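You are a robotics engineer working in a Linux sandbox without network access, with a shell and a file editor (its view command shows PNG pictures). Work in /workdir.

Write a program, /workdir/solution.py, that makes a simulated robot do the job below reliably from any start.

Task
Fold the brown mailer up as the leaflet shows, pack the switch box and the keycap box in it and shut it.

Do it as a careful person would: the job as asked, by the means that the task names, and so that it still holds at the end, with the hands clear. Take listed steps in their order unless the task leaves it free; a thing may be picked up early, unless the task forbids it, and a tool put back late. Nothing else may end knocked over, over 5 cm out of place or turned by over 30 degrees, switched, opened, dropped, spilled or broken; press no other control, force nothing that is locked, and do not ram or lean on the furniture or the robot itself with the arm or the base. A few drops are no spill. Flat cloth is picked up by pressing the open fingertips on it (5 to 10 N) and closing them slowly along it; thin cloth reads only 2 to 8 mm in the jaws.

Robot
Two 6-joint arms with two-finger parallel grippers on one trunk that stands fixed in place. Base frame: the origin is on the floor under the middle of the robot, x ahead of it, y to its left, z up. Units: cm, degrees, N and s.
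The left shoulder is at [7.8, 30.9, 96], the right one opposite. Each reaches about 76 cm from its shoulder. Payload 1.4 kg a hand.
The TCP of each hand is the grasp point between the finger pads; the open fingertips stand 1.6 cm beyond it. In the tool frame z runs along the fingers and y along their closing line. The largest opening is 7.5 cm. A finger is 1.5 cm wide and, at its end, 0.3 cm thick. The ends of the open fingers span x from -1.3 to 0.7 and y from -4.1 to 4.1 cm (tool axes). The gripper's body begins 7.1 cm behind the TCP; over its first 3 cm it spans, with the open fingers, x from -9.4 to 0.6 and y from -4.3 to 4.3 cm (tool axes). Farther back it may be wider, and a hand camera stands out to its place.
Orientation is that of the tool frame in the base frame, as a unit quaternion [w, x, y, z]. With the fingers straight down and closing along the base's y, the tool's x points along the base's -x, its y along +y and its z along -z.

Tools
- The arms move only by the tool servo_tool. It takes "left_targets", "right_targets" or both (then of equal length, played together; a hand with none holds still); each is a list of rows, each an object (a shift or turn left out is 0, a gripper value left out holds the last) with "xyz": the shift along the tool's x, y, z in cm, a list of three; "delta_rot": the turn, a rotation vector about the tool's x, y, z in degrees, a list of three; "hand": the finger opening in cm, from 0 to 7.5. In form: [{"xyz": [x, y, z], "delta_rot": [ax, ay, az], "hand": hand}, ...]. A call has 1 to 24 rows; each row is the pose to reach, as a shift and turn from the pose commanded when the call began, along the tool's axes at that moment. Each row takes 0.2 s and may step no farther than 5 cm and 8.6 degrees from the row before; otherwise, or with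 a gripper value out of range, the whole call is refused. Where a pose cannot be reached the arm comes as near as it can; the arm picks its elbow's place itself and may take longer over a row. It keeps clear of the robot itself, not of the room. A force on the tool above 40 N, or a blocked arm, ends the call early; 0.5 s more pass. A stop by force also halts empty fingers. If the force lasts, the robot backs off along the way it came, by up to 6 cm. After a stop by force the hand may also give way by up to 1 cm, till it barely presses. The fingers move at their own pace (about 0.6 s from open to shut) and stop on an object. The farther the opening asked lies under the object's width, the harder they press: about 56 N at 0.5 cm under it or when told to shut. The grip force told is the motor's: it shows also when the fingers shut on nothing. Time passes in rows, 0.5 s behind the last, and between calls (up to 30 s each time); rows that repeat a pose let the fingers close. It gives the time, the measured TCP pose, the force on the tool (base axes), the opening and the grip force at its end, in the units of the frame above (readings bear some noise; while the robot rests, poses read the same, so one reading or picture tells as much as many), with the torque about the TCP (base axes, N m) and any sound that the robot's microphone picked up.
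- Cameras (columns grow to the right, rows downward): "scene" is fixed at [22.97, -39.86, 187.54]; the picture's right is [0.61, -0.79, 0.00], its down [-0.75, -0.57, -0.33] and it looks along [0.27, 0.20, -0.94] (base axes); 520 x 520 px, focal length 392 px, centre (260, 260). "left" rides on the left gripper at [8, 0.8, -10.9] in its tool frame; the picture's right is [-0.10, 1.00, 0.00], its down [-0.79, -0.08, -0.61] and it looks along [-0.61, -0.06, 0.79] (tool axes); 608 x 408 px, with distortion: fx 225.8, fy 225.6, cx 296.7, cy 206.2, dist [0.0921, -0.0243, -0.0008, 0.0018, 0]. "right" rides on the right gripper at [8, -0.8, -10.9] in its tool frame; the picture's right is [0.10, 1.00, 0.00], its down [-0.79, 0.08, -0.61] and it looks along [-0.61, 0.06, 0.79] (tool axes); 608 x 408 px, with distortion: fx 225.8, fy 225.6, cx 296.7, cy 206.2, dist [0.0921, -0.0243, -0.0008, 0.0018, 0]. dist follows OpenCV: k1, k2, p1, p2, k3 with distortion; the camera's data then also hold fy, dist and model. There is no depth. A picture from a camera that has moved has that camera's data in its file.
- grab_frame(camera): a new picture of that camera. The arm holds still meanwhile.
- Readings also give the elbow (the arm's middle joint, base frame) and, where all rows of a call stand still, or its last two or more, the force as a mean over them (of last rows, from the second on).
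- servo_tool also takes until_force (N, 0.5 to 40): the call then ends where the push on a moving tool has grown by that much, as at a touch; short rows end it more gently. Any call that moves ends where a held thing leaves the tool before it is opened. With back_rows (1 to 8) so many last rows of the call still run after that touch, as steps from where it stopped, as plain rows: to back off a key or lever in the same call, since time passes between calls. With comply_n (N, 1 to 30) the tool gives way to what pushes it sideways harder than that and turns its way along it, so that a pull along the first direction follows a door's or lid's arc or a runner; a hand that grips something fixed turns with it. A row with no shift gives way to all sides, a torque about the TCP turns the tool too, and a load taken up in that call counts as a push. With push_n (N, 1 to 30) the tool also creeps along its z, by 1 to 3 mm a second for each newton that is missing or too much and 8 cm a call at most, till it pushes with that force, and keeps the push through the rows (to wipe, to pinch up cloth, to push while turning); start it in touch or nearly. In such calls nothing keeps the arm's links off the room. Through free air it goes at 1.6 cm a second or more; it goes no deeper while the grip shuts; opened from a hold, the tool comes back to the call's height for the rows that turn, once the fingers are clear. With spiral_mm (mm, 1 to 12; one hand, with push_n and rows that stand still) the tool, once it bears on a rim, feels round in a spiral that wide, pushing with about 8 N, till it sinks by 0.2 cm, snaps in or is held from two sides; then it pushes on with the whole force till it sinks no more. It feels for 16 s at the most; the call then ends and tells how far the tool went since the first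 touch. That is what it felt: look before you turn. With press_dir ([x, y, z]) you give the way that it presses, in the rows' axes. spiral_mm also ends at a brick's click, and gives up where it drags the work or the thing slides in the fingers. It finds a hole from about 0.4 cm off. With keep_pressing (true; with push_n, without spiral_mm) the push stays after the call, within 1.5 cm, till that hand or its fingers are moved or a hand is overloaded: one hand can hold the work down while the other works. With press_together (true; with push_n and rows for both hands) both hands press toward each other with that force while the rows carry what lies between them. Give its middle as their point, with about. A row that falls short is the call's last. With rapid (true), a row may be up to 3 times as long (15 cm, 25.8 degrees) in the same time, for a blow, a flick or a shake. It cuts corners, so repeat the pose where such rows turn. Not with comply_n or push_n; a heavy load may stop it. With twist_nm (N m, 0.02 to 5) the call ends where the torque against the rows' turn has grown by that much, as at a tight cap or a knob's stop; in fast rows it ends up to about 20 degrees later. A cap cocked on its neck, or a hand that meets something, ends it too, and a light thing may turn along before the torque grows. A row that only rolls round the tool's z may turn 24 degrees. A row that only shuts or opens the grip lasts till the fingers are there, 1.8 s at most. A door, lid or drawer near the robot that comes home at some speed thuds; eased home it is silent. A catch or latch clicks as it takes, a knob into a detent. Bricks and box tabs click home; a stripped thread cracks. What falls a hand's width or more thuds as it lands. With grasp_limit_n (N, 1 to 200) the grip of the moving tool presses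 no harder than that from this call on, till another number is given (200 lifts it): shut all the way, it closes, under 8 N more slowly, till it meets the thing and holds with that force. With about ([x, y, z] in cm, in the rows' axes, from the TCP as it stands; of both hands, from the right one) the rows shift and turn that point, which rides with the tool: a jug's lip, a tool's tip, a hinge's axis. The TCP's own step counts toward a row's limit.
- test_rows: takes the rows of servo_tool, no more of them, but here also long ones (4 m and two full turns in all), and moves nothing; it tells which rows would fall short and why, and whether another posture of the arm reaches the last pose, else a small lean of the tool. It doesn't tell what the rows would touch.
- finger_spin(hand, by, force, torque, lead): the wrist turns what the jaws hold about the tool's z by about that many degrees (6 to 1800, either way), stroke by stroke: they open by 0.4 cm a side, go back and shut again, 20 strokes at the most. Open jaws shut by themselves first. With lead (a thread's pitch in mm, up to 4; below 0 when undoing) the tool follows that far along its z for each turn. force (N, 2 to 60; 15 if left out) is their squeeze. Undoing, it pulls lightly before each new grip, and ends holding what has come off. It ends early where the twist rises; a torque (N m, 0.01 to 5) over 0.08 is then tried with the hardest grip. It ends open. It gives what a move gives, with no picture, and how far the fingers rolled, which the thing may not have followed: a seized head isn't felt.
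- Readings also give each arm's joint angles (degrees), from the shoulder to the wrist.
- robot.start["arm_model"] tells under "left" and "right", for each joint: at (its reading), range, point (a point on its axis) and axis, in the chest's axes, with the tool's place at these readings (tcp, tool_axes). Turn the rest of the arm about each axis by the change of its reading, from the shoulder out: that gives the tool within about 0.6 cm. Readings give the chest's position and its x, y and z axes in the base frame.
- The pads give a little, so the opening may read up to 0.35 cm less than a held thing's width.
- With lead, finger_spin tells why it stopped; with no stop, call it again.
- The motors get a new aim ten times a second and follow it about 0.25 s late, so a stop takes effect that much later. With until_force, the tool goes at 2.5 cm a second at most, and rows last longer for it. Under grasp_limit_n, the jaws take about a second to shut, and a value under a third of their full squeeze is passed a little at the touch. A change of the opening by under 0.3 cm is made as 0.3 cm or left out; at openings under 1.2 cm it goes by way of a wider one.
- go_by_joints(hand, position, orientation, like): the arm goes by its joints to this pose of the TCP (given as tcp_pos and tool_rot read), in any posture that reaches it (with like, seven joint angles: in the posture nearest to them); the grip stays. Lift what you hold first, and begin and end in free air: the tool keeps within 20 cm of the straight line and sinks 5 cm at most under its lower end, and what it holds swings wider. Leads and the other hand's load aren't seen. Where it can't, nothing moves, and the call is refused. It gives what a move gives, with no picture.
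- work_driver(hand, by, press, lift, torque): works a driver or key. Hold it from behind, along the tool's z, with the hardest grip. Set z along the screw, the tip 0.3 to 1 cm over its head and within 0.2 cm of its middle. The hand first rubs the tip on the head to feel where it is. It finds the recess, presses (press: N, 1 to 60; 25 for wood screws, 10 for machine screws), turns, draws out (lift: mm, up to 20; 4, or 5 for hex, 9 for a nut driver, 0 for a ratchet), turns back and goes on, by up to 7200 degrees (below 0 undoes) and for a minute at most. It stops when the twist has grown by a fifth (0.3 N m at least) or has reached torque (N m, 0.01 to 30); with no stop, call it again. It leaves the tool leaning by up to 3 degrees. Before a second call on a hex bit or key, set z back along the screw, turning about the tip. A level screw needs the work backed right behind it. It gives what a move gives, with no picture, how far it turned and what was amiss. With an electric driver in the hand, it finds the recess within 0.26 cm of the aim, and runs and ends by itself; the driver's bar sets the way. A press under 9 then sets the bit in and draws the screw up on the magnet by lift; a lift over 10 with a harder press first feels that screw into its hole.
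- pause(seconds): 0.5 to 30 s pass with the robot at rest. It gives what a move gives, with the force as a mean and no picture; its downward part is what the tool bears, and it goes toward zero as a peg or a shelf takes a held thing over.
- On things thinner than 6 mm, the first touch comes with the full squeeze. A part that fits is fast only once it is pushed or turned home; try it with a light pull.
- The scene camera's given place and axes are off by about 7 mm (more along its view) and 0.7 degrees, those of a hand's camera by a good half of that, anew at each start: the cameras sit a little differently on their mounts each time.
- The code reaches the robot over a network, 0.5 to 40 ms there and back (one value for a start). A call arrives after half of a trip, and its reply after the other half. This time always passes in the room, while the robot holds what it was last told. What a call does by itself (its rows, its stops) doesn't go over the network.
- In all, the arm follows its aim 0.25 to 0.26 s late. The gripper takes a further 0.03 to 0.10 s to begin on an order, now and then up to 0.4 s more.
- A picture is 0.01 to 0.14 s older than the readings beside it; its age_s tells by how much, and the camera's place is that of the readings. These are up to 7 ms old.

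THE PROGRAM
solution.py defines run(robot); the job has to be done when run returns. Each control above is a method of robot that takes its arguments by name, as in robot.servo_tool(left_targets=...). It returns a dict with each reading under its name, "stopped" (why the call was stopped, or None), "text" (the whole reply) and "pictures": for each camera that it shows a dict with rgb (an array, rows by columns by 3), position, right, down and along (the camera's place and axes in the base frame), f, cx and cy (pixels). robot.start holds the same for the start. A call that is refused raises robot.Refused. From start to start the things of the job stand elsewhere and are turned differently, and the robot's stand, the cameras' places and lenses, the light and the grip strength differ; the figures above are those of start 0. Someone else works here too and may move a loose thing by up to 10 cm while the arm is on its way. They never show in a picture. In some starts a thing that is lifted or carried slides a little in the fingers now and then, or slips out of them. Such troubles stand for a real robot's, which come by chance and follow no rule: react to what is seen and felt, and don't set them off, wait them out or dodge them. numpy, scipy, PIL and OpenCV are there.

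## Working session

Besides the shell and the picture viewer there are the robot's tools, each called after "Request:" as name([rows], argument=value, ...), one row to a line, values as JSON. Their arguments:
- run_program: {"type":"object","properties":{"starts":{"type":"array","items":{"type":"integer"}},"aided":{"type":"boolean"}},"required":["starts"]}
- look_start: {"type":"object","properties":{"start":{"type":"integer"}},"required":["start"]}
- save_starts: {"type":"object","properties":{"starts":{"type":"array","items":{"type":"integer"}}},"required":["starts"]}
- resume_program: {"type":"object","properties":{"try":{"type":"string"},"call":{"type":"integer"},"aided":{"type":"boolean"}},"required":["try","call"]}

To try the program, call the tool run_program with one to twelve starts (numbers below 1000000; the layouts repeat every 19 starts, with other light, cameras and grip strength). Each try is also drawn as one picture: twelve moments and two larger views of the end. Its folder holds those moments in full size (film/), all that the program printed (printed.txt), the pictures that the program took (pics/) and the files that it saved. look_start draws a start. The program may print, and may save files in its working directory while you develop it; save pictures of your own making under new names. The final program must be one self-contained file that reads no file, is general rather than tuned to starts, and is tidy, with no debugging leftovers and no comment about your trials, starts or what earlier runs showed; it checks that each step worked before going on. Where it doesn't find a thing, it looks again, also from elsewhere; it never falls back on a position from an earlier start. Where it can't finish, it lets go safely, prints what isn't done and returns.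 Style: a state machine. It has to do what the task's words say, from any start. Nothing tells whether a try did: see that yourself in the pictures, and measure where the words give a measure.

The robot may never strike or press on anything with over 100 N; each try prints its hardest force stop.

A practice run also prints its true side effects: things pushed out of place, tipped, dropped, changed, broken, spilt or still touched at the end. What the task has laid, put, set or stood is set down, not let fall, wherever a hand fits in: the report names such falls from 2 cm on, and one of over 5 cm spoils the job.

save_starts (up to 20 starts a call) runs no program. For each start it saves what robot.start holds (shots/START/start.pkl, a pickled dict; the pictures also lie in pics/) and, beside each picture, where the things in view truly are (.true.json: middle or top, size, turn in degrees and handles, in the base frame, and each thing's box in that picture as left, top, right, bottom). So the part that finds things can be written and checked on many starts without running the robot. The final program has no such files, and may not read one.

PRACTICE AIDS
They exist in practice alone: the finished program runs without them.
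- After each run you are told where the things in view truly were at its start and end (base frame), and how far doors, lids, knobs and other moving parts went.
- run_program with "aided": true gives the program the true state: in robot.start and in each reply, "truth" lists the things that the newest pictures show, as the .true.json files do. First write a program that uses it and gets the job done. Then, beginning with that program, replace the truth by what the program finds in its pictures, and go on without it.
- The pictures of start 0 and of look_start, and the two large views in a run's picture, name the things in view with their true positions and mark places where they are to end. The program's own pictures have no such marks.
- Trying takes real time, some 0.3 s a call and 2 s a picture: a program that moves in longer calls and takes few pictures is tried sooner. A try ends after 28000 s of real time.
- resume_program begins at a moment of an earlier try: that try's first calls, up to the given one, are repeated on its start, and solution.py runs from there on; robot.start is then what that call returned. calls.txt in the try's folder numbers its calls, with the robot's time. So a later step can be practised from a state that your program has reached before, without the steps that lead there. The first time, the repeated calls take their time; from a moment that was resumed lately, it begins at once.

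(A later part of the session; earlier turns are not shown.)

```bash
cd /workdir && wc -l src/* && cat src/a_motion.py src/b_model.py
```

```text
  269 src/a_motion.py
  140 src/b_model.py
  335 src/c_vision.py
  124 src/d_hand.py
  910 src/e_job.py
 1778 total
import numpy as np
import cv2

HANDS = ("left", "right")
UP = np.array([0.0, 0.0, 1.0])
TIP = 1.4            # from the TCP to the fingertips, cm


# ---------------------------------------------------------------- geometry

def vec(*a):
    return np.array(a, float)


def unit(v):
    v = np.asarray(v, float)
    return v / np.linalg.norm(v)


def exp_rot(v):
    return cv2.Rodrigues(np.asarray(v, float))[0]


def log_rot(R):
    w = 0.5 * vec(R[2, 1] - R[1, 2], R[0, 2] - R[2, 0], R[1, 0] - R[0, 1])
    s, c = np.linalg.norm(w), 0.5 * (np.trace(R) - 1)
    if s < 1e-5:
        return w if c > 0 else cv2.Rodrigues(R)[0].ravel()
    return w * np.arctan2(s, c) / s


def rot(axis, deg):
    return exp_rot(unit(axis) * np.radians(deg))


def square(R):
    u, _, vt = np.linalg.svd(R)
    return u @ vt


def quat_matrix(q):
    w, x, y, z = unit(q)
    return np.array([[1 - 2 * (y * y + z * z), 2 * (x * y - w * z), 2 * (x * z + w * y)],
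                     [2 * (x * y + w * z), 1 - 2 * (x * x + z * z), 2 * (y * z - w * x)],
                     [2 * (x * z - w * y), 2 * (y * z + w * x), 1 - 2 * (x * x + y * y)]])


def heading(deg):
    return vec(np.cos(np.radians(deg)), np.sin(np.radians(deg)), 0)


def wrap(deg):
    return (deg + 180) % 360 - 180


def lean(toward, deg, yaw):
    """Tool axes: upright with the camera looking along yaw, then the fingers swung by deg toward a heading."""
    upright = np.column_stack([-heading(yaw), heading(yaw + 90), -UP])
    return rot(heading(toward - 90), deg) @ upright


class Aim:
    """A fingertip pose, with the jaw opening and the force that the tip is to exert."""

    def __init__(self, p, R, grip=None, force=(0, 0, 0)):
        self.p, self.R, self.grip, self.force = np.array(p, float), R, grip, np.array(force, float)

    def toward(self, other, s):
        R = self.R @ exp_rot(s * log_rot(self.R.T @ other.R))
        return Aim(self.p + s * (other.p - self.p), R, other.grip, self.force + s * (other.force - self.force))

    def shifted(self, d, grip=None, force=(0, 0, 0)):
        return Aim(self.p + d, self.R, grip, force)


# ---------------------------------------------------------------- arms

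class Blocked(Exception):
    """A move ended early."""


class Slipped(Blocked):
    """A move ended because the jaws lost what they held."""


class Bumped(Blocked):
    """A move ended at the force limit."""


class Arm:
    """One arm: kinematics, calibration, and aims that make up for the joints' friction and softness."""

    PLAY = np.radians([0.26, 0.12, 0.55, 0.45, 0.42, 0.38])     # lag of a moving joint behind its aim
    SAG = np.radians([0, 0.27, -0.1, 0, 0, 0])
    STIFFNESS = vec(80, 80, 80, 10, 10, 10) * 100               # N cm / rad
    JOINTS = [0, 1, 3, 4, 5, 6]

    def __init__(self, name, start):
        model, k = start["arm_model"][name], self.JOINTS
        chest = np.array(start["chest position"], float)
        self.name = name
        self.home = np.radians(model["at"])[k]
        self.limits = np.radians(model["range"])[k]
        self.points = np.array(model["point"])[k] + chest
        self.axes = np.array([unit(a) for a in np.array(model["axis"])[k]])
        self.R0 = square(np.array(model["tool_axes"]).T)
        self.p0 = np.array(model["tcp"]) + chest + TIP * self.R0[:, 2]
        self.offset = np.zeros(6)        # true joint angles less the read ones
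        self.read(start)
        self.resync()

    def fk(self, q):
        """Fingertip place, tool axes and Jacobian."""
        R, t, points, axes = np.eye(3), np.zeros(3), np.empty((6, 3)), np.empty((6, 3))
        for i in range(6):
            points[i], axes[i] = R @ self.points[i] + t, R @ self.axes[i]
            r = exp_rot(self.axes[i] * (q[i] - self.home[i]))
            t, R = t + R @ (self.points[i] - r @ self.points[i]), R @ r
        p = R @ self.p0 + t
        return p, R @ self.R0, np.vstack([np.cross(axes, p - points).T, axes.T])

    def ik(self, p, R, q, margin=0.0):
        """Joint angles nearest to a pose, and what is left of the error; the tip's place goes before its axes."""
        weight = vec(1, 1, 1, 6, 6, 6)
        low, high = self.limits[:, 0] + margin, self.limits[:, 1] - margin
        low[2] += 3 * margin
        for _ in range(40):
            here, axes, J = self.fk(q)
            e, J = weight * np.r_[p - here, log_rot(R @ axes.T)], weight[:, None] * J
            step = np.linalg.solve(J.T @ J + 0.3 * np.eye(6), J.T @ e)
            free = ~((q <= low) & (step < 0) | (q >= high) & (step > 0))
            if not free.all():
                J = J * free
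                step = np.linalg.solve(J.T @ J + 0.3 * np.eye(6), J.T @ e)
            q = np.clip(q + step * min(1.0, 0.4 / (np.abs(step).max() + 1e-12)), low, high)
            if np.abs(step).max() < 1e-4:
                break
        return q, np.linalg.norm(e)

    def read(self, reply):
        n = self.name
        R = quat_matrix(reply[n + "_tool_rot"])
        self.reading = (np.array(reply[n + "_tcp_pos"], float), R)
        self.q = self.ik(self.reading[0] + TIP * R[:, 2], R, np.radians(reply[n + "_joint angles"])[self.JOINTS], -0.05)[0]
        self.gap = reply[n + "_finger_gap"]
        self.force = np.array(reply[n + "_ft_force"], float)

    def pose(self):
        """Where the fingertips truly are."""
        return Aim(*self.fk(self.q + self.offset)[:2])

    def resync(self):
        self.sent, self.slack = self.reading, False          # slack: a stop of the other arm has voided this one's aim
        self.goal, self.q_goal = self.pose(), self.q.copy()
        self.lead, self.nudge, self.effort = np.zeros(6), np.zeros(6), np.zeros(6)

    def command(self, aim):
        """The TCP pose to send so that the fingertips get to aim."""
        q = self.ik(aim.p, aim.R, self.q_goal + self.offset, np.radians(5))[0] - self.offset
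        step = q - self.q_goal
        self.lead = np.clip(self.lead + 6 * step / np.radians(0.5), -1, 1)
        self.nudge *= np.exp(-np.abs(step) / np.radians(2))
        self.goal, self.q_goal, self.slack = aim, q, False
        _, R, J = self.fk(q)
        shoulder = vec(0, 1, 0, 0, 0, 0) * np.radians(abs(J[2, 1] - np.cross(J[3:, 1], 13 * R[:, 2])[2]))
        q = q + self.lead * (self.PLAY + 0.019 * shoulder) + self.SAG - 0.01 * shoulder
        q = q + self.nudge + self.effort + J[:3].T @ aim.force / self.STIFFNESS
        p, R, _ = self.fk(np.clip(q, self.limits[:, 0] + 0.03, self.limits[:, 1] - 0.03))
        return p - TIP * R[:, 2], R

    def miss(self):
        return self.fk(self.q_goal + self.offset)[0] - self.pose().p

    def correct(self):
        """Lean each joint's aim toward what is left of its error."""
        J = self.fk(self.q_goal)[2] * vec(1, 1, 1, 12, 12, 12)[:, None]
        e = np.linalg.solve(J.T @ J + 60 * np.eye(6), J.T @ J @ (self.q_goal - self.q))
        off = np.abs(e) > np.radians(0.1)
        gain = np.interp(self.lead * np.sign(e), [-0.7, 0.5, 0.7], [-0.5, 0, 0.8])      # a joint that turns back overshoots
        self.nudge = np.clip(self.nudge + gain * e * off, -0.05, 0.05)
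        self.lead = np.where(off, np.sign(e), self.lead)

    def strain(self, most):
        """Push harder toward the aim, by no more than so many newtons."""
        levers = np.maximum(np.linalg.norm(self.fk(self.q_goal)[2][:3], axis=0), 6)
        effort = self.effort + 0.9 * (self.q_goal - self.q)
        self.effort = np.clip(effort, -most * levers / self.STIFFNESS, most * levers / self.STIFFNESS)


class Rig:
    """Both arms, moved along paths of fingertip aims."""

    def __init__(self, robot):
        self.robot, self.reply, self.heard = robot, robot.start, ""
        self.arms = {h: Arm(h, robot.start) for h in HANDS}

    def take(self, reply):
        self.reply = reply
        self.heard += " ".join(line for line in reply["text"].split("\n") if "click" in line or "thud" in line)
        for arm in self.arms.values():
            arm.read(reply)

    def move(self, paths, speed=18.0, **options):
        """Play the hands' paths together, point by point; speed in cm/s."""
        paths = {**{h: arm.goal for h, arm in self.arms.items() if arm.slack}, **paths}
        paths = {h: p if isinstance(p, list) else [p] for h, p in paths.items()}
        rows = {h: [] for h in paths}
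        for k in range(max(map(len, paths.values()))):
            legs = {h: (self.arms[h].goal, p[min(k, len(p) - 1)]) for h, p in paths.items()}
            count = max(max(np.linalg.norm(b.p - a.p) / (0.2 * speed), np.linalg.norm(log_rot(a.R.T @ b.R)) / 0.11,
                            np.linalg.norm(b.force - a.force) / 2.0, 1) for a, b in legs.values())
            count = int(np.ceil(count - 1e-6))
            for i in range(1, count + 1):
                for h, (a, b) in legs.items():
                    rows[h].append((*self.arms[h].command(a.toward(b, i / count)), b.grip))
        self.send(rows, options)

    def send(self, rows, options):
        rows = self.subdivide(rows)
        for first in range(0, len(next(iter(rows.values()))), 24):
            targets = {}
            for h, line in rows.items():
                p0, R0 = self.arms[h].sent
                targets[h + "_targets"] = [
                    {"xyz": (R0.T @ (p - p0)).tolist(), "delta_rot": np.degrees(log_rot(R0.T @ R)).tolist(),
                     **({} if grip is None else {"hand": float(grip)})} for p, R, grip in line[first:first + 24]]
                self.arms[h].sent = line[first:first + 24][-1][:2]
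            self.take(self.robot.servo_tool(**targets, **options))
            if self.reply["stopped"] or "out of reach" in self.reply["text"]:
                for h, arm in self.arms.items():
                    if h in rows and (h + " hand" in self.reply["text"] or not arm.goal.force.any()):
                        arm.resync()
                    elif self.reply["stopped"]:
                        arm.sent, arm.slack = arm.reading, True
                why = self.reply["stopped"] or next(line for line in self.reply["text"].split("\n") if "out of reach" in line)
                raise (Slipped if "left the tool" in why else Bumped if "force" in why else Blocked)(why)

    def subdivide(self, rows):
        """Split the rows that step farther than the servo allows."""
        last = {h: Aim(*self.arms[h].sent) for h in rows}
        out = {h: [] for h in rows}
        for step in zip(*rows.values()):
            aims = {h: Aim(*row) for h, row in zip(rows, step)}
            count = int(1 + max(max(np.linalg.norm(a.p - last[h].p) / 4.7, np.linalg.norm(log_rot(last[h].R.T @ a.R)) / 0.14)
                                for h, a in aims.items()))
            for h, a in aims.items():
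                out[h] += [(b.p, b.R, b.grip) for b in (last[h].toward(a, (i + 1) / count) for i in range(count))]
            last = aims
        return out

    def settle(self, hands, within=0.2, tries=3):
        """Bring the hands onto their aims by what the readings tell."""
        for _ in range(tries):
            off = [self.arms[h] for h in hands if np.linalg.norm(self.arms[h].miss()) > within]
            if not off:
                break
            for arm in off:
                arm.correct()
            self.move({arm.name: arm.goal for arm in off})

    def anchor(self, hand):
        """In free air, give the servo an absolute aim; rows count from it."""
        try:
            reply = self.robot.go_by_joints(hand=hand, position=self.reply[hand + "_tcp_pos"],
                                            orientation=self.reply[hand + "_tool_rot"], like=self.reply[hand + "_joint angles"])
        except self.robot.Refused:
            return
        self.arms[hand].resync()
        self.take(reply)


# ---------------------------------------------------------------- the mailer and the boxes

TABLE = 74.0         # height of the table top
BOARD = 0.3          # thickness of the card
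MID = BOARD / 2


def whole(half):
    return half + [(u, -v) for u, v in half[::-1] if v]


def cut_blank():
    """The flat blank's panels as name: (parent, point on the crease, direction away from it, outline).

    u runs from the floor's middle toward the lid and v to the left; a name's last sign tells the side.
    """
    panels = {
        "floor": (None, (0, 0), (1, 0), whole([(-5.15, 8.85), (5.15, 8.85)])),
        "front": ("floor", (-5.15, 0), (-1, 0), whole([(-9.9, 0), (-10.2, 0.7), (-10.9, 1), (-10.9, 8.5), (-5.15, 8.5)])),
        "back": ("floor", (5.15, 0), (1, 0), whole([(5.15, 8.5), (11, 8.5)])),
        "lid": ("back", (11, 0), (1, 0), whole([(11, 7.75), (20.93, 7.75)])),
        "flap": ("lid", (20.93, 0), (1, 0), whole([(20.93, 7.3), (24.5, 7.2), (25.6, 6.7), (26.05, 5.7)])),
    }
    ear = [(5.5, 8.5), (5.5, 13), (5.8, 13.3), (9.2, 13.3), (10.75, 11), (10.75, 8.5)]
    wing = [(11.2, 7.75), (11.9, 9.6), (13.5, 11.3), (15.8, 12.65), (18.3, 12.65), (20.2, 7.75)]
    for s, tag in ((1, "+"), (-1, "-")):
        for name, parent, crease, outline in (
                ("front_ear", "front", 8.5, [(-u, v) for u, v in ear]),
                ("back_ear", "back", 8.5, ear),
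                ("wing", "lid", 7.75, wing),
                ("outer", "floor", 8.85, [(-5.15, 8.85), (-5.15, 14.62), (5.15, 14.62), (5.15, 8.85)]),
                ("top", "outer" + tag, 14.62, [(-4.8, 14.62), (-4.8, 15.32), (4.8, 15.32), (4.8, 14.62)]),
                ("inner", "top" + tag, 15.32, [(-4.75, 15.32), (-4.75, 20.95), (4.75, 20.95), (4.75, 15.32)])):
            panels[name + tag] = (parent, (0, s * crease), (0, s), [(u, s * v) for u, v in outline])
    return panels


PANELS = cut_blank()
NAMES = list(PANELS)
CREASES = NAMES[1:]


SIDE = ("outer", "top", "inner")
SIDE_SHAPES = np.array([(0, 0, 0), (35, 5, 5), (46, 24, 28), (48, 41, 65), (85, 55, 85), (90, 75, 104)])      # in which a loose side may rest


def lineage(name):
    """The creases that carry a panel."""
    return [] if name == "floor" else [name] + lineage(PANELS[name][0])


def panel_raster():
    """The flat blank at ten cells to the cm, each cell holding its panel's number."""
    raster = np.full((600, 600), -1, np.int32)
    for k, name in enumerate(NAMES):
        cv2.fillPoly(raster, [np.int32(np.round(np.array(PANELS[name][3])[:, ::-1] * 10 + 300))], k)
    return raster


RASTER = panel_raster()


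def panel_at(uv):
    cell = np.clip(uv * 10 + 300.5, 0, 599).astype(int)
    return RASTER[cell[..., 0], cell[..., 1]]


def rim_samples():
    """Points along the panels' outlines: place, outward normal, panel, and the crease they lie on (or -1)."""
    rows = []
    for k, name in enumerate(NAMES):
        outline = np.array(PANELS[name][3], float)
        for a, b in zip(outline, np.roll(outline, -1, 0)):
            count, d = int(np.linalg.norm(b - a) / 0.5), unit(b - a)
            n = vec(d[1], -d[0]) * (1 if panel_at((a + b) / 2 + 0.2 * vec(-d[1], d[0])) == k else -1)
            for i in range(count if count > 1 else 0):
                p = a + (b - a) * (i + 0.5) / count
                other = panel_at(p + 0.16 * n)
                joined = other >= 0 and (PANELS[name][0] == NAMES[other] or PANELS[NAMES[other]][0] == name)
                rows.append((*p, *n, k, max(k, other) if joined else -1))
    rows = np.array(rows)
    return rows[:, :2], rows[:, 2:4], rows[:, 4].astype(int), rows[:, 5].astype(int)


RIM, RIM_NORMAL, RIM_PANEL, RIM_CREASE = rim_samples()


class Mailer:
    """Where the mailer's floor lies, and how far each crease is folded."""

    def __init__(self, x, y, yaw):
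        self.pose = vec(x, y, yaw)
        self.fold = dict.fromkeys(CREASES, 0.0)
        self.doubt = {}                  # how far off the angle of each crease that has been worked may be

    def frames(self, **fold):
        """For each panel the turn and shift that take it from the flat blank to its place, in the floor's axes."""
        frames = {"floor": (np.eye(3), np.zeros(3))}
        for name in CREASES:
            parent, pivot, away, _ = PANELS[name]
            R, t = frames[parent]
            r = exp_rot(np.radians(fold.get(name, self.fold[name])) * vec(away[1], -away[0], 0))
            pivot = vec(*pivot, MID)
            frames[name] = (R @ r, t + R @ (pivot - r @ pivot))
        return frames

    def place(self):
        return rot(UP, self.pose[2]), vec(*self.pose[:2], TABLE)

    def placed(self):
        """The panels' turns and the shifts of their middle planes, in the base frame."""
        R0, t0 = self.place()
        R, t = map(np.array, zip(*self.frames().values()))
        return R0 @ R, (t + MID * R[:, :, 2]) @ R0.T + t0

    def polygons(self):
        return [np.array(PANELS[name][3]) @ R[:, :2].T + t for name, R, t in zip(NAMES, *self.placed())]


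class Box:
    """One of the things to pack; pose is its middle and the heading of its length."""

    HEIGHT = 1.7

    def __init__(self, name, length, width, colour):
        self.name, self.length, self.width, self.colour = name, length, width, colour
        self.pose, self.base, self.packed = None, TABLE, False
        self.lean = 22                   # how far the fingers that hold it lean along its length
        self.astray = False              # whether it has been carried off and may lie in the mailer

    def fits(self, gap):
        """Whether jaws that read this gap hold the box across its width."""
        return abs(gap - self.width + 0.1) < 0.45

    def corners(self, pose):
        along, across = self.length / 2 * heading(pose[2]), self.width / 2 * heading(pose[2] + 90)
        return np.array([vec(*pose[:2], self.base + z) + a * along + b * across
                         for z in (0, self.HEIGHT) for a, b in ((1, 1), (1, -1), (-1, -1), (-1, 1))])
```

```bash
cd /workdir && cat src/c_vision.py src/d_hand.py
```

```text
# ---------------------------------------------------------------- pictures

FINGER = np.array([(x, y, -h) for h, far, thick in ((-0.3, -0.9, 0.4), (2.5, -2.9, 0.9), (5.2, -5.6, 1.9), (7, -9.6, 2.7), (8, -9.6, 2.7))
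                   for x in (far, 0.9) for y in (-0.2, thick)])
HAND_BLOCKS = [np.array([(x, y, z) for x in xs for y in ys for z in zs], float) for xs, ys, zs in (
    ((-9.8, 1.0), (-4.9, 4.9), (-10.8, -7.6)), ((-8.5, -0.5), (-4, 4), (-25, -10.5)), ((0, 9.8), (-2.2, 2.2), (-14.5, -11)))]
WIDE = (30, 25, 20, 14, 10, 7, 5, 4, 3)       # how far edges are sought, in pixels, round by round
CELLS = np.dstack([*np.meshgrid(np.arange(100.0), np.arange(-60, 61.0), indexing="ij"), np.full((100, 121), TABLE)])


def climb(score, x, steps, halvings):
    """A local best of score, by steps along each axis that halve when none gains."""
    x, best = np.array(x, float), score(x)
    for scale in 0.5 ** np.arange(halvings + 1):
        for _ in range(12):
            value, k = max((score(x + d), k) for k, d in enumerate(scale * np.vstack([steps, -steps])))
            if value <= best:
                break
            best, x = value, x + scale * np.vstack([steps, -steps])[k]
    return best, x


class View:
    """A hand camera's picture, undistorted and turned into colour maps, with the camera's pose."""

    def __init__(self, eye, picture, arms):
        self.eye, self.f, self.centre = eye, picture["f"], vec(picture["cx"], picture["cy"])
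        self.q = eye.joints(picture)
        self.R, self.t, _ = eye.pose(self.q)
        lens = np.array([[self.f, 0, self.centre[0]], [0, picture.get("fy", self.f), self.centre[1]], [0, 0, 1]])
        plain = lens.copy()
        plain[1, 1] = self.f
        self.shape = picture["rgb"].shape[:2]
        warp = cv2.initUndistortRectifyMap(lens, np.array(picture.get("dist", np.zeros(5)), float), None, plain,
                                           self.shape[::-1], cv2.CV_32FC1)
        rgb = cv2.remap(np.float32(picture["rgb"]), *warp, cv2.INTER_LINEAR, borderMode=cv2.BORDER_REPLICATE)
        known = (warp[0] > 1) & (warp[0] < self.shape[1] - 2) & (warp[1] > 1) & (warp[1] < self.shape[0] - 2)
        self.open = known = known & ~self.robot_mask(arms)
        log = np.log(cv2.GaussianBlur(rgb, (0, 0), 0.8) + 6)
        tint = np.dstack([log[..., 0] - log[..., 1], log[..., 1] - log[..., 2]])
        self.light = log[..., 1] - np.percentile(log[known, 1], 75)
        if eye.grey is None:
            eye.grey = self.table_tint(tint, known)
        self.red, self.yellow = np.float32(tint - eye.grey).transpose(2, 0, 1)
        self.brown = 1.7 * self.red + 2.56 * self.yellow             # 0 on the table, 1 on the card
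        other = np.abs(0.83 * self.red - 0.55 * self.yellow) > 0.11 + 0.04 * np.abs(self.brown)
        boxes = cv2.morphologyEx(np.uint8(self.coloured("yellow") | self.coloured("purple")), cv2.MORPH_OPEN, np.ones((3, 3), np.uint8))
        self.known = known & ((self.light > -0.9) | (self.brown > 0.6) | other) & (cv2.dilate(boxes, np.ones((5, 5), np.uint8)) == 0)
        self.card = np.float32(np.where(other | (self.brown > 3), 0, np.clip(self.brown, 0, 1)))
        self.table = (np.abs(self.brown) < 0.4) & ~other & (self.light > -0.6)
        self.layers = np.dstack([self.card, self.light, self.known]).astype(np.float32)
        self.votes = np.clip(4 * self.card - 2.4, -1, 1) * self.known
        rows, columns = np.indices(self.shape)
        ground = self.on_plane(np.dstack([columns, rows]), TABLE)
        self.votes[(ground[..., 0] < 33) & (self.votes > 0)] = 0         # the wooden floor is as brown as the card
        self.votes = np.float32(self.votes[::2, ::2])

    def project(self, points):
        c = (points - self.t) @ self.R
        return self.centre + self.f * c[..., :2] / np.maximum(c[..., 2:], np.maximum(0.5, 0.1 * np.abs(c[..., :2]).max(-1, keepdims=True)))

    def on_plane(self, pixels, z):
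        """Where the pixels' rays meet a level plane; rays that don't, end far off."""
        rays = np.concatenate([(pixels - self.centre) / self.f, np.ones_like(pixels[..., :1])], -1) @ self.R.T
        return self.t + rays * (z - self.t[2]) / np.minimum(rays[..., 2:], -0.01)

    def sample(self, image, points):
        """The image at the points (an array of rows); 0 outside it."""
        pixels = np.float32(self.project(points))
        return cv2.remap(np.float32(image), pixels[..., 0], pixels[..., 1], cv2.INTER_LINEAR)

    def hull(self, points, mask=None):
        mask = np.zeros(self.shape, np.uint8) if mask is None else mask
        if ((points - self.t) @ self.R[:, 2]).max() > 1:
            cv2.fillConvexPoly(mask, cv2.convexHull(np.int32(np.round(8 * self.project(points)))), 1, shift=3)
        return mask

    def robot_mask(self, arms):
        mask = np.zeros(self.shape, np.uint8)
        for arm in arms.values():
            own = arm is self.eye.arm
            tip = arm.pose()
            for part in [(FINGER + (0, arm.gap / 2, 0)) * (1, s, 1) for s in (1, -1)] + HAND_BLOCKS[:1 if own else 3]:
                self.hull(part @ tip.R.T + tip.p, mask)
        return cv2.dilate(mask, np.ones((7, 7), np.uint8)) > 0

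    def table_tint(self, tint, known):
        """The colour of the bare table, taken as the greyest third of what lies around the work."""
        grid = np.dstack(np.meshgrid(np.arange(34, 72.0), np.arange(-24, 36.0), [TABLE]))
        tints = self.sample(tint, grid)[self.sample(known & (self.light > -0.6), grid) > 0.99]
        order = np.argsort(tints.sum(1))
        return np.median(tints[order[len(order) // 10:len(order) // 3]], 0)

    def coloured(self, colour):
        if colour == "yellow":
            return self.open & (self.yellow > 0.65) & (self.red < 0.35 * self.yellow) & (self.red > -0.1)
        return self.open & (self.yellow < -0.16) & (self.red > 0.04)

    def overlap(self, polygons):
        """How much more card than other things the polygons cover."""
        mask = np.zeros(self.votes.shape, np.uint8)
        for polygon in polygons:
            cv2.fillPoly(mask, [np.int32(4 * self.project(polygon))], 1, shift=3)
        return cv2.mean(self.votes, mask)[0] * cv2.countNonZero(mask)


class Eye:
    """A hand's camera and how it truly sits on the hand."""

    def __init__(self, arm, picture):
        self.arm, self.grey, self.error = arm, None, np.zeros(6)
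        p, R, _ = arm.fk(arm.q)
        self.mount = R.T @ self.axes(picture), R.T @ (picture["position"] - p)

    @staticmethod
    def axes(picture):
        return square(np.column_stack([picture["right"], picture["down"], picture["along"]]))

    def joints(self, picture):
        R = self.axes(picture) @ self.mount[0].T
        return self.arm.ik(picture["position"] - R @ self.mount[1], R, self.arm.q, -0.05)[0]

    def pose(self, q):
        """The camera's axes and place, and how they change with the joints' offsets and the mount's error."""
        p, R, J = self.arm.fk(q + self.arm.offset)
        t = p + R @ (self.mount[1] + self.error[:3])
        J[:3] += np.cross(J[3:].T, t - p).T
        return R @ exp_rot(self.error[3:]) @ self.mount[0], t, np.hstack([J, np.kron(np.eye(2), R)])


def first_hit(R, t, eye, points):
    """How far the rays from the eye through the points go till they meet a panel."""
    origin = np.einsum("kji,kj->ki", R, eye - t)
    rays = points - eye
    rays = (rays / np.linalg.norm(rays, axis=1, keepdims=True)) @ R
    depth = -origin[:, 2:] / np.where(np.abs(rays[..., 2]) < 1e-6, 1e-6, rays[..., 2])
    hit = panel_at(origin[:, None, :2] + depth[..., None] * rays[..., :2]) == np.arange(len(R))[:, None]
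    return np.where(hit & (depth > 0), depth, np.inf).min(0)


class Edges:
    """The mailer's edges as a view should show them, matched with the edges that it does show."""

    def __init__(self, mailer, view, reach):
        R, t = mailer.placed()
        facing = np.sign(np.einsum("ki,ki->k", R[:, :, 2], view.t - t))
        points = np.einsum("nij,nj->ni", R[RIM_PANEL], np.c_[RIM, MID * facing[RIM_PANEL]]) + t[RIM_PANEL]
        outward = np.einsum("nij,nj->ni", R[RIM_PANEL, :, :2], RIM_NORMAL)
        along = np.cross(R[RIM_PANEL, :, 2], outward)
        distance = np.linalg.norm(points - view.t, axis=1)
        ray = (points - view.t) / distance[:, None]
        side = np.cross(along, ray)
        length = np.linalg.norm(side, axis=1) + 1e-6
        side *= (np.sign(np.einsum("ni,ni->n", side, outward)) / length)[:, None]
        bend = np.abs([90] + list(mailer.fold.values()) + [90])[RIM_CREASE]
        keep = (view.sample(view.known, points[None])[0] > 0) & (bend > 20)
        keep &= first_hit(R, t, view.t, points) > distance - np.where(RIM_CREASE < 0, 0.05, 0.3)
        self.weight = np.minimum(1, 0.5 * length * view.f / distance / 4)[keep]
        self.points, self.side, self.distance, self.panel = points[keep], side[keep], distance[keep], RIM_PANEL[keep]
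        self.outline = np.isinf(first_hit(R, t, view.t, self.points + 0.5 * self.side))
        bulge = MID * (1.4 * side - facing[RIM_PANEL, None] * R[RIM_PANEL, :, 2])           # of a crease seen against the background
        self.points = self.points + bulge[keep] * (self.outline & (RIM_CREASE[keep] >= 0))[:, None]
        dark_cut = ((RIM_CREASE < 0) & (np.einsum("ni,ni->n", outward, ray) < -0.25))[keep]
        self.offset, self.strength, self.clear = np.zeros((3, len(self.points)))
        if keep.any():
            self.match(view, reach, dark_cut)

    def match(self, view, reach, dark_cut):
        """Find the best step in the picture across each edge, within reach pixels."""
        steps = np.arange(-int(reach) - 3, int(reach) + 4.0)
        layers = view.sample(view.layers, self.points[:, None] + steps[:, None] * (self.side * self.distance[:, None] / view.f)[:, None])
        card, light, known = layers.transpose(2, 0, 1)
        known = (known[:, :-4] > 0.9) & (known[:, 4:] > 0.9)
        fade, drop = card[:, :-4] - card[:, 4:], light[:, :-4] - light[:, 4:]
        sharp = light[:, 1:-3] - light[:, 3:-1]
        inner = np.where(dark_cut[:, None], sharp, np.abs(sharp)) * 5 * np.minimum(card[:, :-4], card[:, 4:])
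        rim = np.maximum(1.6 * fade + 0.3 * np.minimum(np.abs(drop), 1) * (fade > 0.15), dark_cut[:, None] * 2.5 * sharp * card[:, :-4])
        response = np.where(self.outline[:, None], rim, inner) * known
        steps = steps[2:-2]
        k = 1 + (np.tanh(response) * np.exp(-0.5 * (steps / reach) ** 2))[:, 1:-1].argmax(1)
        a, b, c = (response[np.arange(len(k)), k + i] for i in (-1, 0, 1))
        self.offset = steps[k] + np.clip(0.5 * (a - c) / np.minimum(a - 2 * b + c, -1e-3), -1, 1)
        self.strength, self.clear = np.clip(b, 0, 1), known[:, len(steps) // 2]

    def score(self):
        return self.weight @ (self.strength - 0.35 * self.clear)


class Sight:
    """Finds the mailer and the boxes in the hands' pictures."""

    SPREAD = np.r_[np.radians([1, 1.2, 1.5, 2.5, 2.5, 2.5]), [0.4] * 3, np.radians([0.45] * 3)]    # of a calibration
    SWAY = np.r_[[0.12] * 3, np.radians([0.35] * 3)]                                             # of a camera's pose after it

    def __init__(self, rig):
        self.rig = rig
        self.eyes = {h: Eye(rig.arms[h], rig.robot.start["pictures"][h]) for h in HANDS}

    def view(self, hand):
        return View(self.eyes[hand], self.rig.robot.grab_frame(camera=hand)["pictures"][hand], self.rig.arms)

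    def search(self, mailer, views, xs, ys, yaws):
        """The poses at which the mailer's outline covers the most card, the best first, from a grid of guesses."""
        trial = Mailer(0, 0, 0)
        trial.fold = mailer.fold
        shape = trial.polygons()

        def score(pose):
            R, t = rot(UP, pose[2]), vec(*pose[:2], 0)
            polygons = [p @ R.T + t for p in shape]
            return sum(view.overlap(polygons) for view in views)
        seeds = [max(((x, y, yaw) for x in xs for y in ys), key=score) for yaw in yaws]
        found = sorted((climb(score, seed, np.diag([2.0, 2.0, 8.0]), 2) for seed in seeds), key=lambda f: -f[0])
        poses = []
        for _, pose in found:
            if all(np.abs(wrap(pose - other) / (2, 2, 8)).max() > 1 for other in poses):
                poses.append(pose)
        return poses

    def fit(self, mailer, views, slack, loose, reaches, sway=1.0, learn=False):
        """Draw the mailer's edges onto those seen, moving its pose, its loose creases and the cameras.

        slack is how far the pose may be off, and loose the same for creases; with learn the hands are calibrated too.
        Gives the share of the outline that was found.
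        """
        creases, eyes = list(loose), list(self.eyes.values())
        own, size = 3 + len(creases), 3 + len(creases) + 6 * len(views) + 24 * learn
        spread = np.r_[slack, list(loose.values())]
        state = lambda: np.r_[mailer.pose, [mailer.fold[c] for c in creases]]
        prior = state()
        carried = np.array([[c in lineage(name) for c in creases] for name in NAMES], float).reshape(len(NAMES), -1)
        for reach in reaches:
            H, g = np.zeros((size, size)), np.zeros(size)

            def add(columns, J, error, weight):
                H[np.ix_(columns, columns)] += J.T @ (J * weight[:, None])
                g[columns] += J.T @ (weight * error)
            add(np.arange(own), np.eye(own), prior - state(), spread ** -2.0)
            R, t = mailer.placed()
            found = seen = 0
            for i, view in enumerate(views):
                e, columns = Edges(mailer, view, reach), own + 6 * i + np.arange(6)
                pull = e.side * (view.f / e.distance)[:, None]
                J = [pull[:, 0], pull[:, 1], np.radians(np.cross(e.points - t[0], pull)[:, 2])]
                for j, crease in enumerate(creases):
                    k, (_, pivot, away, _) = NAMES.index(crease), PANELS[crease]
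                    J.append(np.radians(np.cross(e.points - t[k] - R[k, :, :2] @ pivot, pull) @ R[k, :, :2] @ (away[1], -away[0]))
                             * carried[e.panel, j])
                J = np.column_stack(J + [-pull, -np.cross(e.points - view.t, pull)])
                weight = e.weight * (e.strength > 0.3) * e.strength * np.where(e.outline, 1, 0.5)
                weight /= (1 + (e.offset / (0.6 * reach)) ** 2) ** 2 * (4 + (0.4 * view.f / e.distance) ** 2)
                add(np.r_[np.arange(own), columns], J, e.offset, weight)
                found += e.weight @ (e.outline * (e.strength > 0.4) * (np.abs(e.offset) < 1 + 0.25 * view.f / e.distance))
                seen += e.weight @ (e.outline * e.clear)
                axes, place, change = view.eye.pose(view.q)
                J = np.eye(6)
                if learn:
                    J, columns = np.hstack([J, -change]), np.r_[columns, size - 24 + 12 * eyes.index(view.eye) + np.arange(12)]
                add(columns, J, np.r_[place - view.t, log_rot(axes @ view.R.T)], (sway * self.SWAY) ** -2.0)
            if learn:
                add(np.arange(size - 24, size), np.eye(24), -np.concatenate([np.r_[eye.arm.offset, eye.error] for eye in eyes]),
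                    np.tile(self.SPREAD, 2) ** -2.0)
            step = np.linalg.solve(H, g)
            mailer.pose = mailer.pose + step[:3]
            for crease, change in zip(creases, step[3:]):
                mailer.fold[crease] += change
            for view, twist in zip(views, step[own:].reshape(-1, 6)):
                view.t, view.R = view.t + twist[:3], exp_rot(twist[3:]) @ view.R
            if learn:
                for eye, change in zip(eyes, step[-24:].reshape(2, 12)):
                    eye.arm.offset, eye.error = eye.arm.offset + change[:6], eye.error + change[6:]
        self.doubt = dict(zip(["x", "y", "yaw"] + creases, np.sqrt(np.diag(np.linalg.inv(H)))))
        return found / (seen + 10)

    def track(self, mailer, views, slack):
        """Follow the mailer from what is known of it; gives the share of its outline that was found."""
        for view in views:
            view.R, view.t, _ = view.eye.pose(view.q)
        self.fit(mailer, views, slack, {c: min(s, 8) for c, s in mailer.doubt.items()}, (16, 12, 8, 6))
        unsure = [c for c in CREASES if mailer.doubt.get(c, 0) > 8]
        for crease in unsure + [c for c in unsure if any(c in lineage(other)[1:] for other in unsure)]:
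            self.scan(mailer, views, crease)
        return self.fit(mailer, views, slack, {c: min(s, 8) for c, s in mailer.doubt.items()}, (8, 6, 4, 3, 3))

    def scan(self, mailer, views, crease):
        """Try a crease at the angles that it may have, and keep the one that the pictures bear out."""
        if crease[:-1] == "outer":
            names = [name + crease[-1] for name in SIDE]
            trials = [(angles, 0) for a, b in zip(SIDE_SHAPES, SIDE_SHAPES[1:]) for angles in np.linspace(a, b, 10)]
        else:
            names, guess, spread = [crease], mailer.fold[crease], mailer.doubt[crease]
            trials = [([guess + d], (d / spread) ** 2) for d in np.arange(-2.5 * spread, 2.5 * spread + 1, 4)]

        def score(trial):
            mailer.fold.update(zip(names, trial[0]))
            return sum(Edges(mailer, view, 4).score() for view in views) - trial[1]
        mailer.fold.update(zip(names, max(trials, key=score)[0]))

    def find_box(self, box, views):
        """The box's pose from the patch of its colour that fits its shape best, or None."""
        found = [(0.72, None)]
        for view in views:
            patches = cv2.morphologyEx(np.uint8(view.coloured(box.colour)), cv2.MORPH_OPEN, np.ones((2, 2), np.uint8))
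            count, labels = cv2.connectedComponents(cv2.dilate(patches, np.ones((7, 7), np.uint8)))
            for k in range(1, count):
                pixels = np.argwhere((labels == k) & (patches > 0))[:, ::-1]
                middle = view.on_plane(pixels.mean(0), box.base + box.HEIGHT / 2)
                if len(pixels) < 60 or not (22 < middle[0] < 78 and abs(middle[1]) < 58):
                    continue
                patch = cv2.fillConvexPoly(np.zeros(view.shape, np.uint8), cv2.convexHull(np.int32(pixels)), 1)
                shown = np.uint8(view.open)

                def score(pose):
                    shape = view.hull(box.corners(pose))
                    union = cv2.countNonZero((shape | patch) & shown) + 0.15 * cv2.countNonZero(shape & ~shown)
                    return cv2.countNonZero(shape & patch & shown) / union
                seed = max((vec(*middle[:2], yaw) for yaw in range(0, 180, 20)), key=score)
                found.append(climb(score, seed, np.diag([1.0, 1.0, 10.0]), 3))
        return max(found, key=lambda f: f[0])[1]

    @staticmethod
    def off_middle(box, view):
        """How far along its length a box in the jaws lies from where it was seen before."""
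        patch = view.coloured(box.colour)

        def misfit(shift):
            return np.count_nonzero(patch ^ view.open & (view.hull(box.corners(box.pose + shift * heading(box.pose[2]))) > 0))
        return min(np.arange(-5, 5.1, 0.25), key=misfit)

    def bare_table(self, views):
        """A map of the cells where the pictures show the table top."""
        votes = sum(view.sample(view.open * (view.table - 0.6 * ~view.table), CELLS) for view in views)
        return votes > 0.3


# ---------------------------------------------------------------- hands at work on the mailer

U, V = vec(1, 0, 0), vec(0, 1, 0)


class Setback(Exception):
    """A step didn't work; the hands are to let go and take stock."""


def polar(deg):
    return np.cos(np.radians(deg)), np.sin(np.radians(deg))


def slant(inward, forward):
    """Tool axes with the jaws closing across v, the fingers swung toward the mailer's middle and toward its lid."""
    return rot(U, -inward) @ lean(0, forward, 0)


def crosswise(inward):
    """Tool axes with the jaws closing along u and the fingers swung toward the mailer's middle."""
    return lean(-90, inward, -90)


def by_finger(p, R, gap, finger, force=(0, 0, 0)):
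    """The aim that puts the pad of one finger (+1 or -1 along the tool's y) at p."""
    return Aim(np.asarray(p) - finger * gap / 2 * R[:, 1], R, gap, force)


def backed(aim, distance):
    return Aim(aim.p - distance * aim.R[:, 2], aim.R, aim.grip)


def gripping(aim, grip, rows=4):
    """Rows that stand still while the jaws move."""
    return [Aim(aim.p, aim.R, grip, aim.force)] * rows


class Hand:
    """One hand, with aims in the mailer's frame as seen from its own side: for the right hand v is mirrored."""

    def __init__(self, name, rig, mailer):
        self.name, self.rig, self.arm, self.mailer = name, rig, rig.arms[name], mailer
        self.sign = 1 if name == "left" else -1
        self.mirror = np.diag([1.0, self.sign, 1.0])
        self.latched = False             # whether the side wall on this hand's side is locked
        self.holding = False             # whether the hand has stayed on the mailer
        self.box = None                  # the box that it has gripped

    def mirrored(self, aim):
        m = self.mirror
        return Aim(m @ aim.p, m @ aim.R @ m, aim.grip, m @ aim.force)

    def world(self, aim):
        (R, t), aim = self.mailer.place(), self.mirrored(aim)
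        return Aim(R @ aim.p + t, R @ aim.R, aim.grip, R @ aim.force)

    def local(self, aim):
        R, t = self.mailer.place()
        return self.mirrored(Aim(R.T @ (aim.p - t), R.T @ aim.R, aim.grip, R.T @ aim.force))

    def here(self):
        return self.local(self.arm.goal)

    def travel(self, *aims, speed=18.0, settle=False):
        """Move through aims given in the base frame."""
        self.rig.move({self.name: list(aims)}, speed)
        if settle:
            self.rig.settle([self.name])

    def go(self, *aims, **options):
        self.travel(*map(self.world, aims), **options)

    def knead(self, *aims, **options):
        """Like go, for moves in which the card may give way in the jaws, or a fingertip may catch on what lies under it."""
        for again in (True, True, False):
            try:
                return self.go(*aims, **options)
            except Slipped:
                aims = aims[-1:] * 3
            except Bumped:
                if not again or np.linalg.norm(self.here().p - aims[-1].p) > 3:
                    raise
                aims = [aims[-1].shifted(0.25 * UP, aims[-1].grip)]

    def push(self, *aims, speed=4.0, tries=1):
        """Move against resistance, and push harder where the hand falls short."""
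        self.knead(*aims, speed=speed)
        for _ in range(tries):
            if np.linalg.norm(self.arm.miss()) > 0.25:
                self.arm.strain(6)
                self.knead(aims[-1])

    def relax(self):
        self.arm.effort = np.zeros(6)

    def crease(self, name):
        return name if name in PANELS else name + ("+" if self.sign > 0 else "-")

    def angle(self, name):
        return self.mailer.fold[self.crease(name)]

    def expect(self, doubt, **fold):
        """Note the angles that creases should have now, give or take doubt."""
        for name, angle in fold.items():
            self.mailer.fold[self.crease(name)], self.mailer.doubt[self.crease(name)] = angle, doubt
            if not doubt:
                del self.mailer.doubt[self.crease(name)]

    def on(self, panel, u, v, w=0.0, **fold):
        """Where a point of the flat blank gets to, with some creases at other angles than now."""
        R, t = self.mailer.frames(**{self.crease(name): angle for name, angle in fold.items()})[self.crease(panel)]
        return self.mirror @ (R @ self.mirror @ vec(u, v, w) + t)

    def natural(self, p):
        """The tool axes that come easiest to the arm at a point on the table."""
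        x, y = p[0] - 8, p[1] - 31 * self.sign
        toward = np.degrees(np.arctan2(y, x))
        return lean(toward, np.interp(np.hypot(x, y), [36, 44, 66], [0, 8, 54]), toward)

    def reaches(self, aim):
        """Whether the arm gets to an aim in the base frame with room to spare in its joints."""
        return self.arm.ik(aim.p, aim.R, self.arm.q, np.radians(10))[1] < 0.3
```

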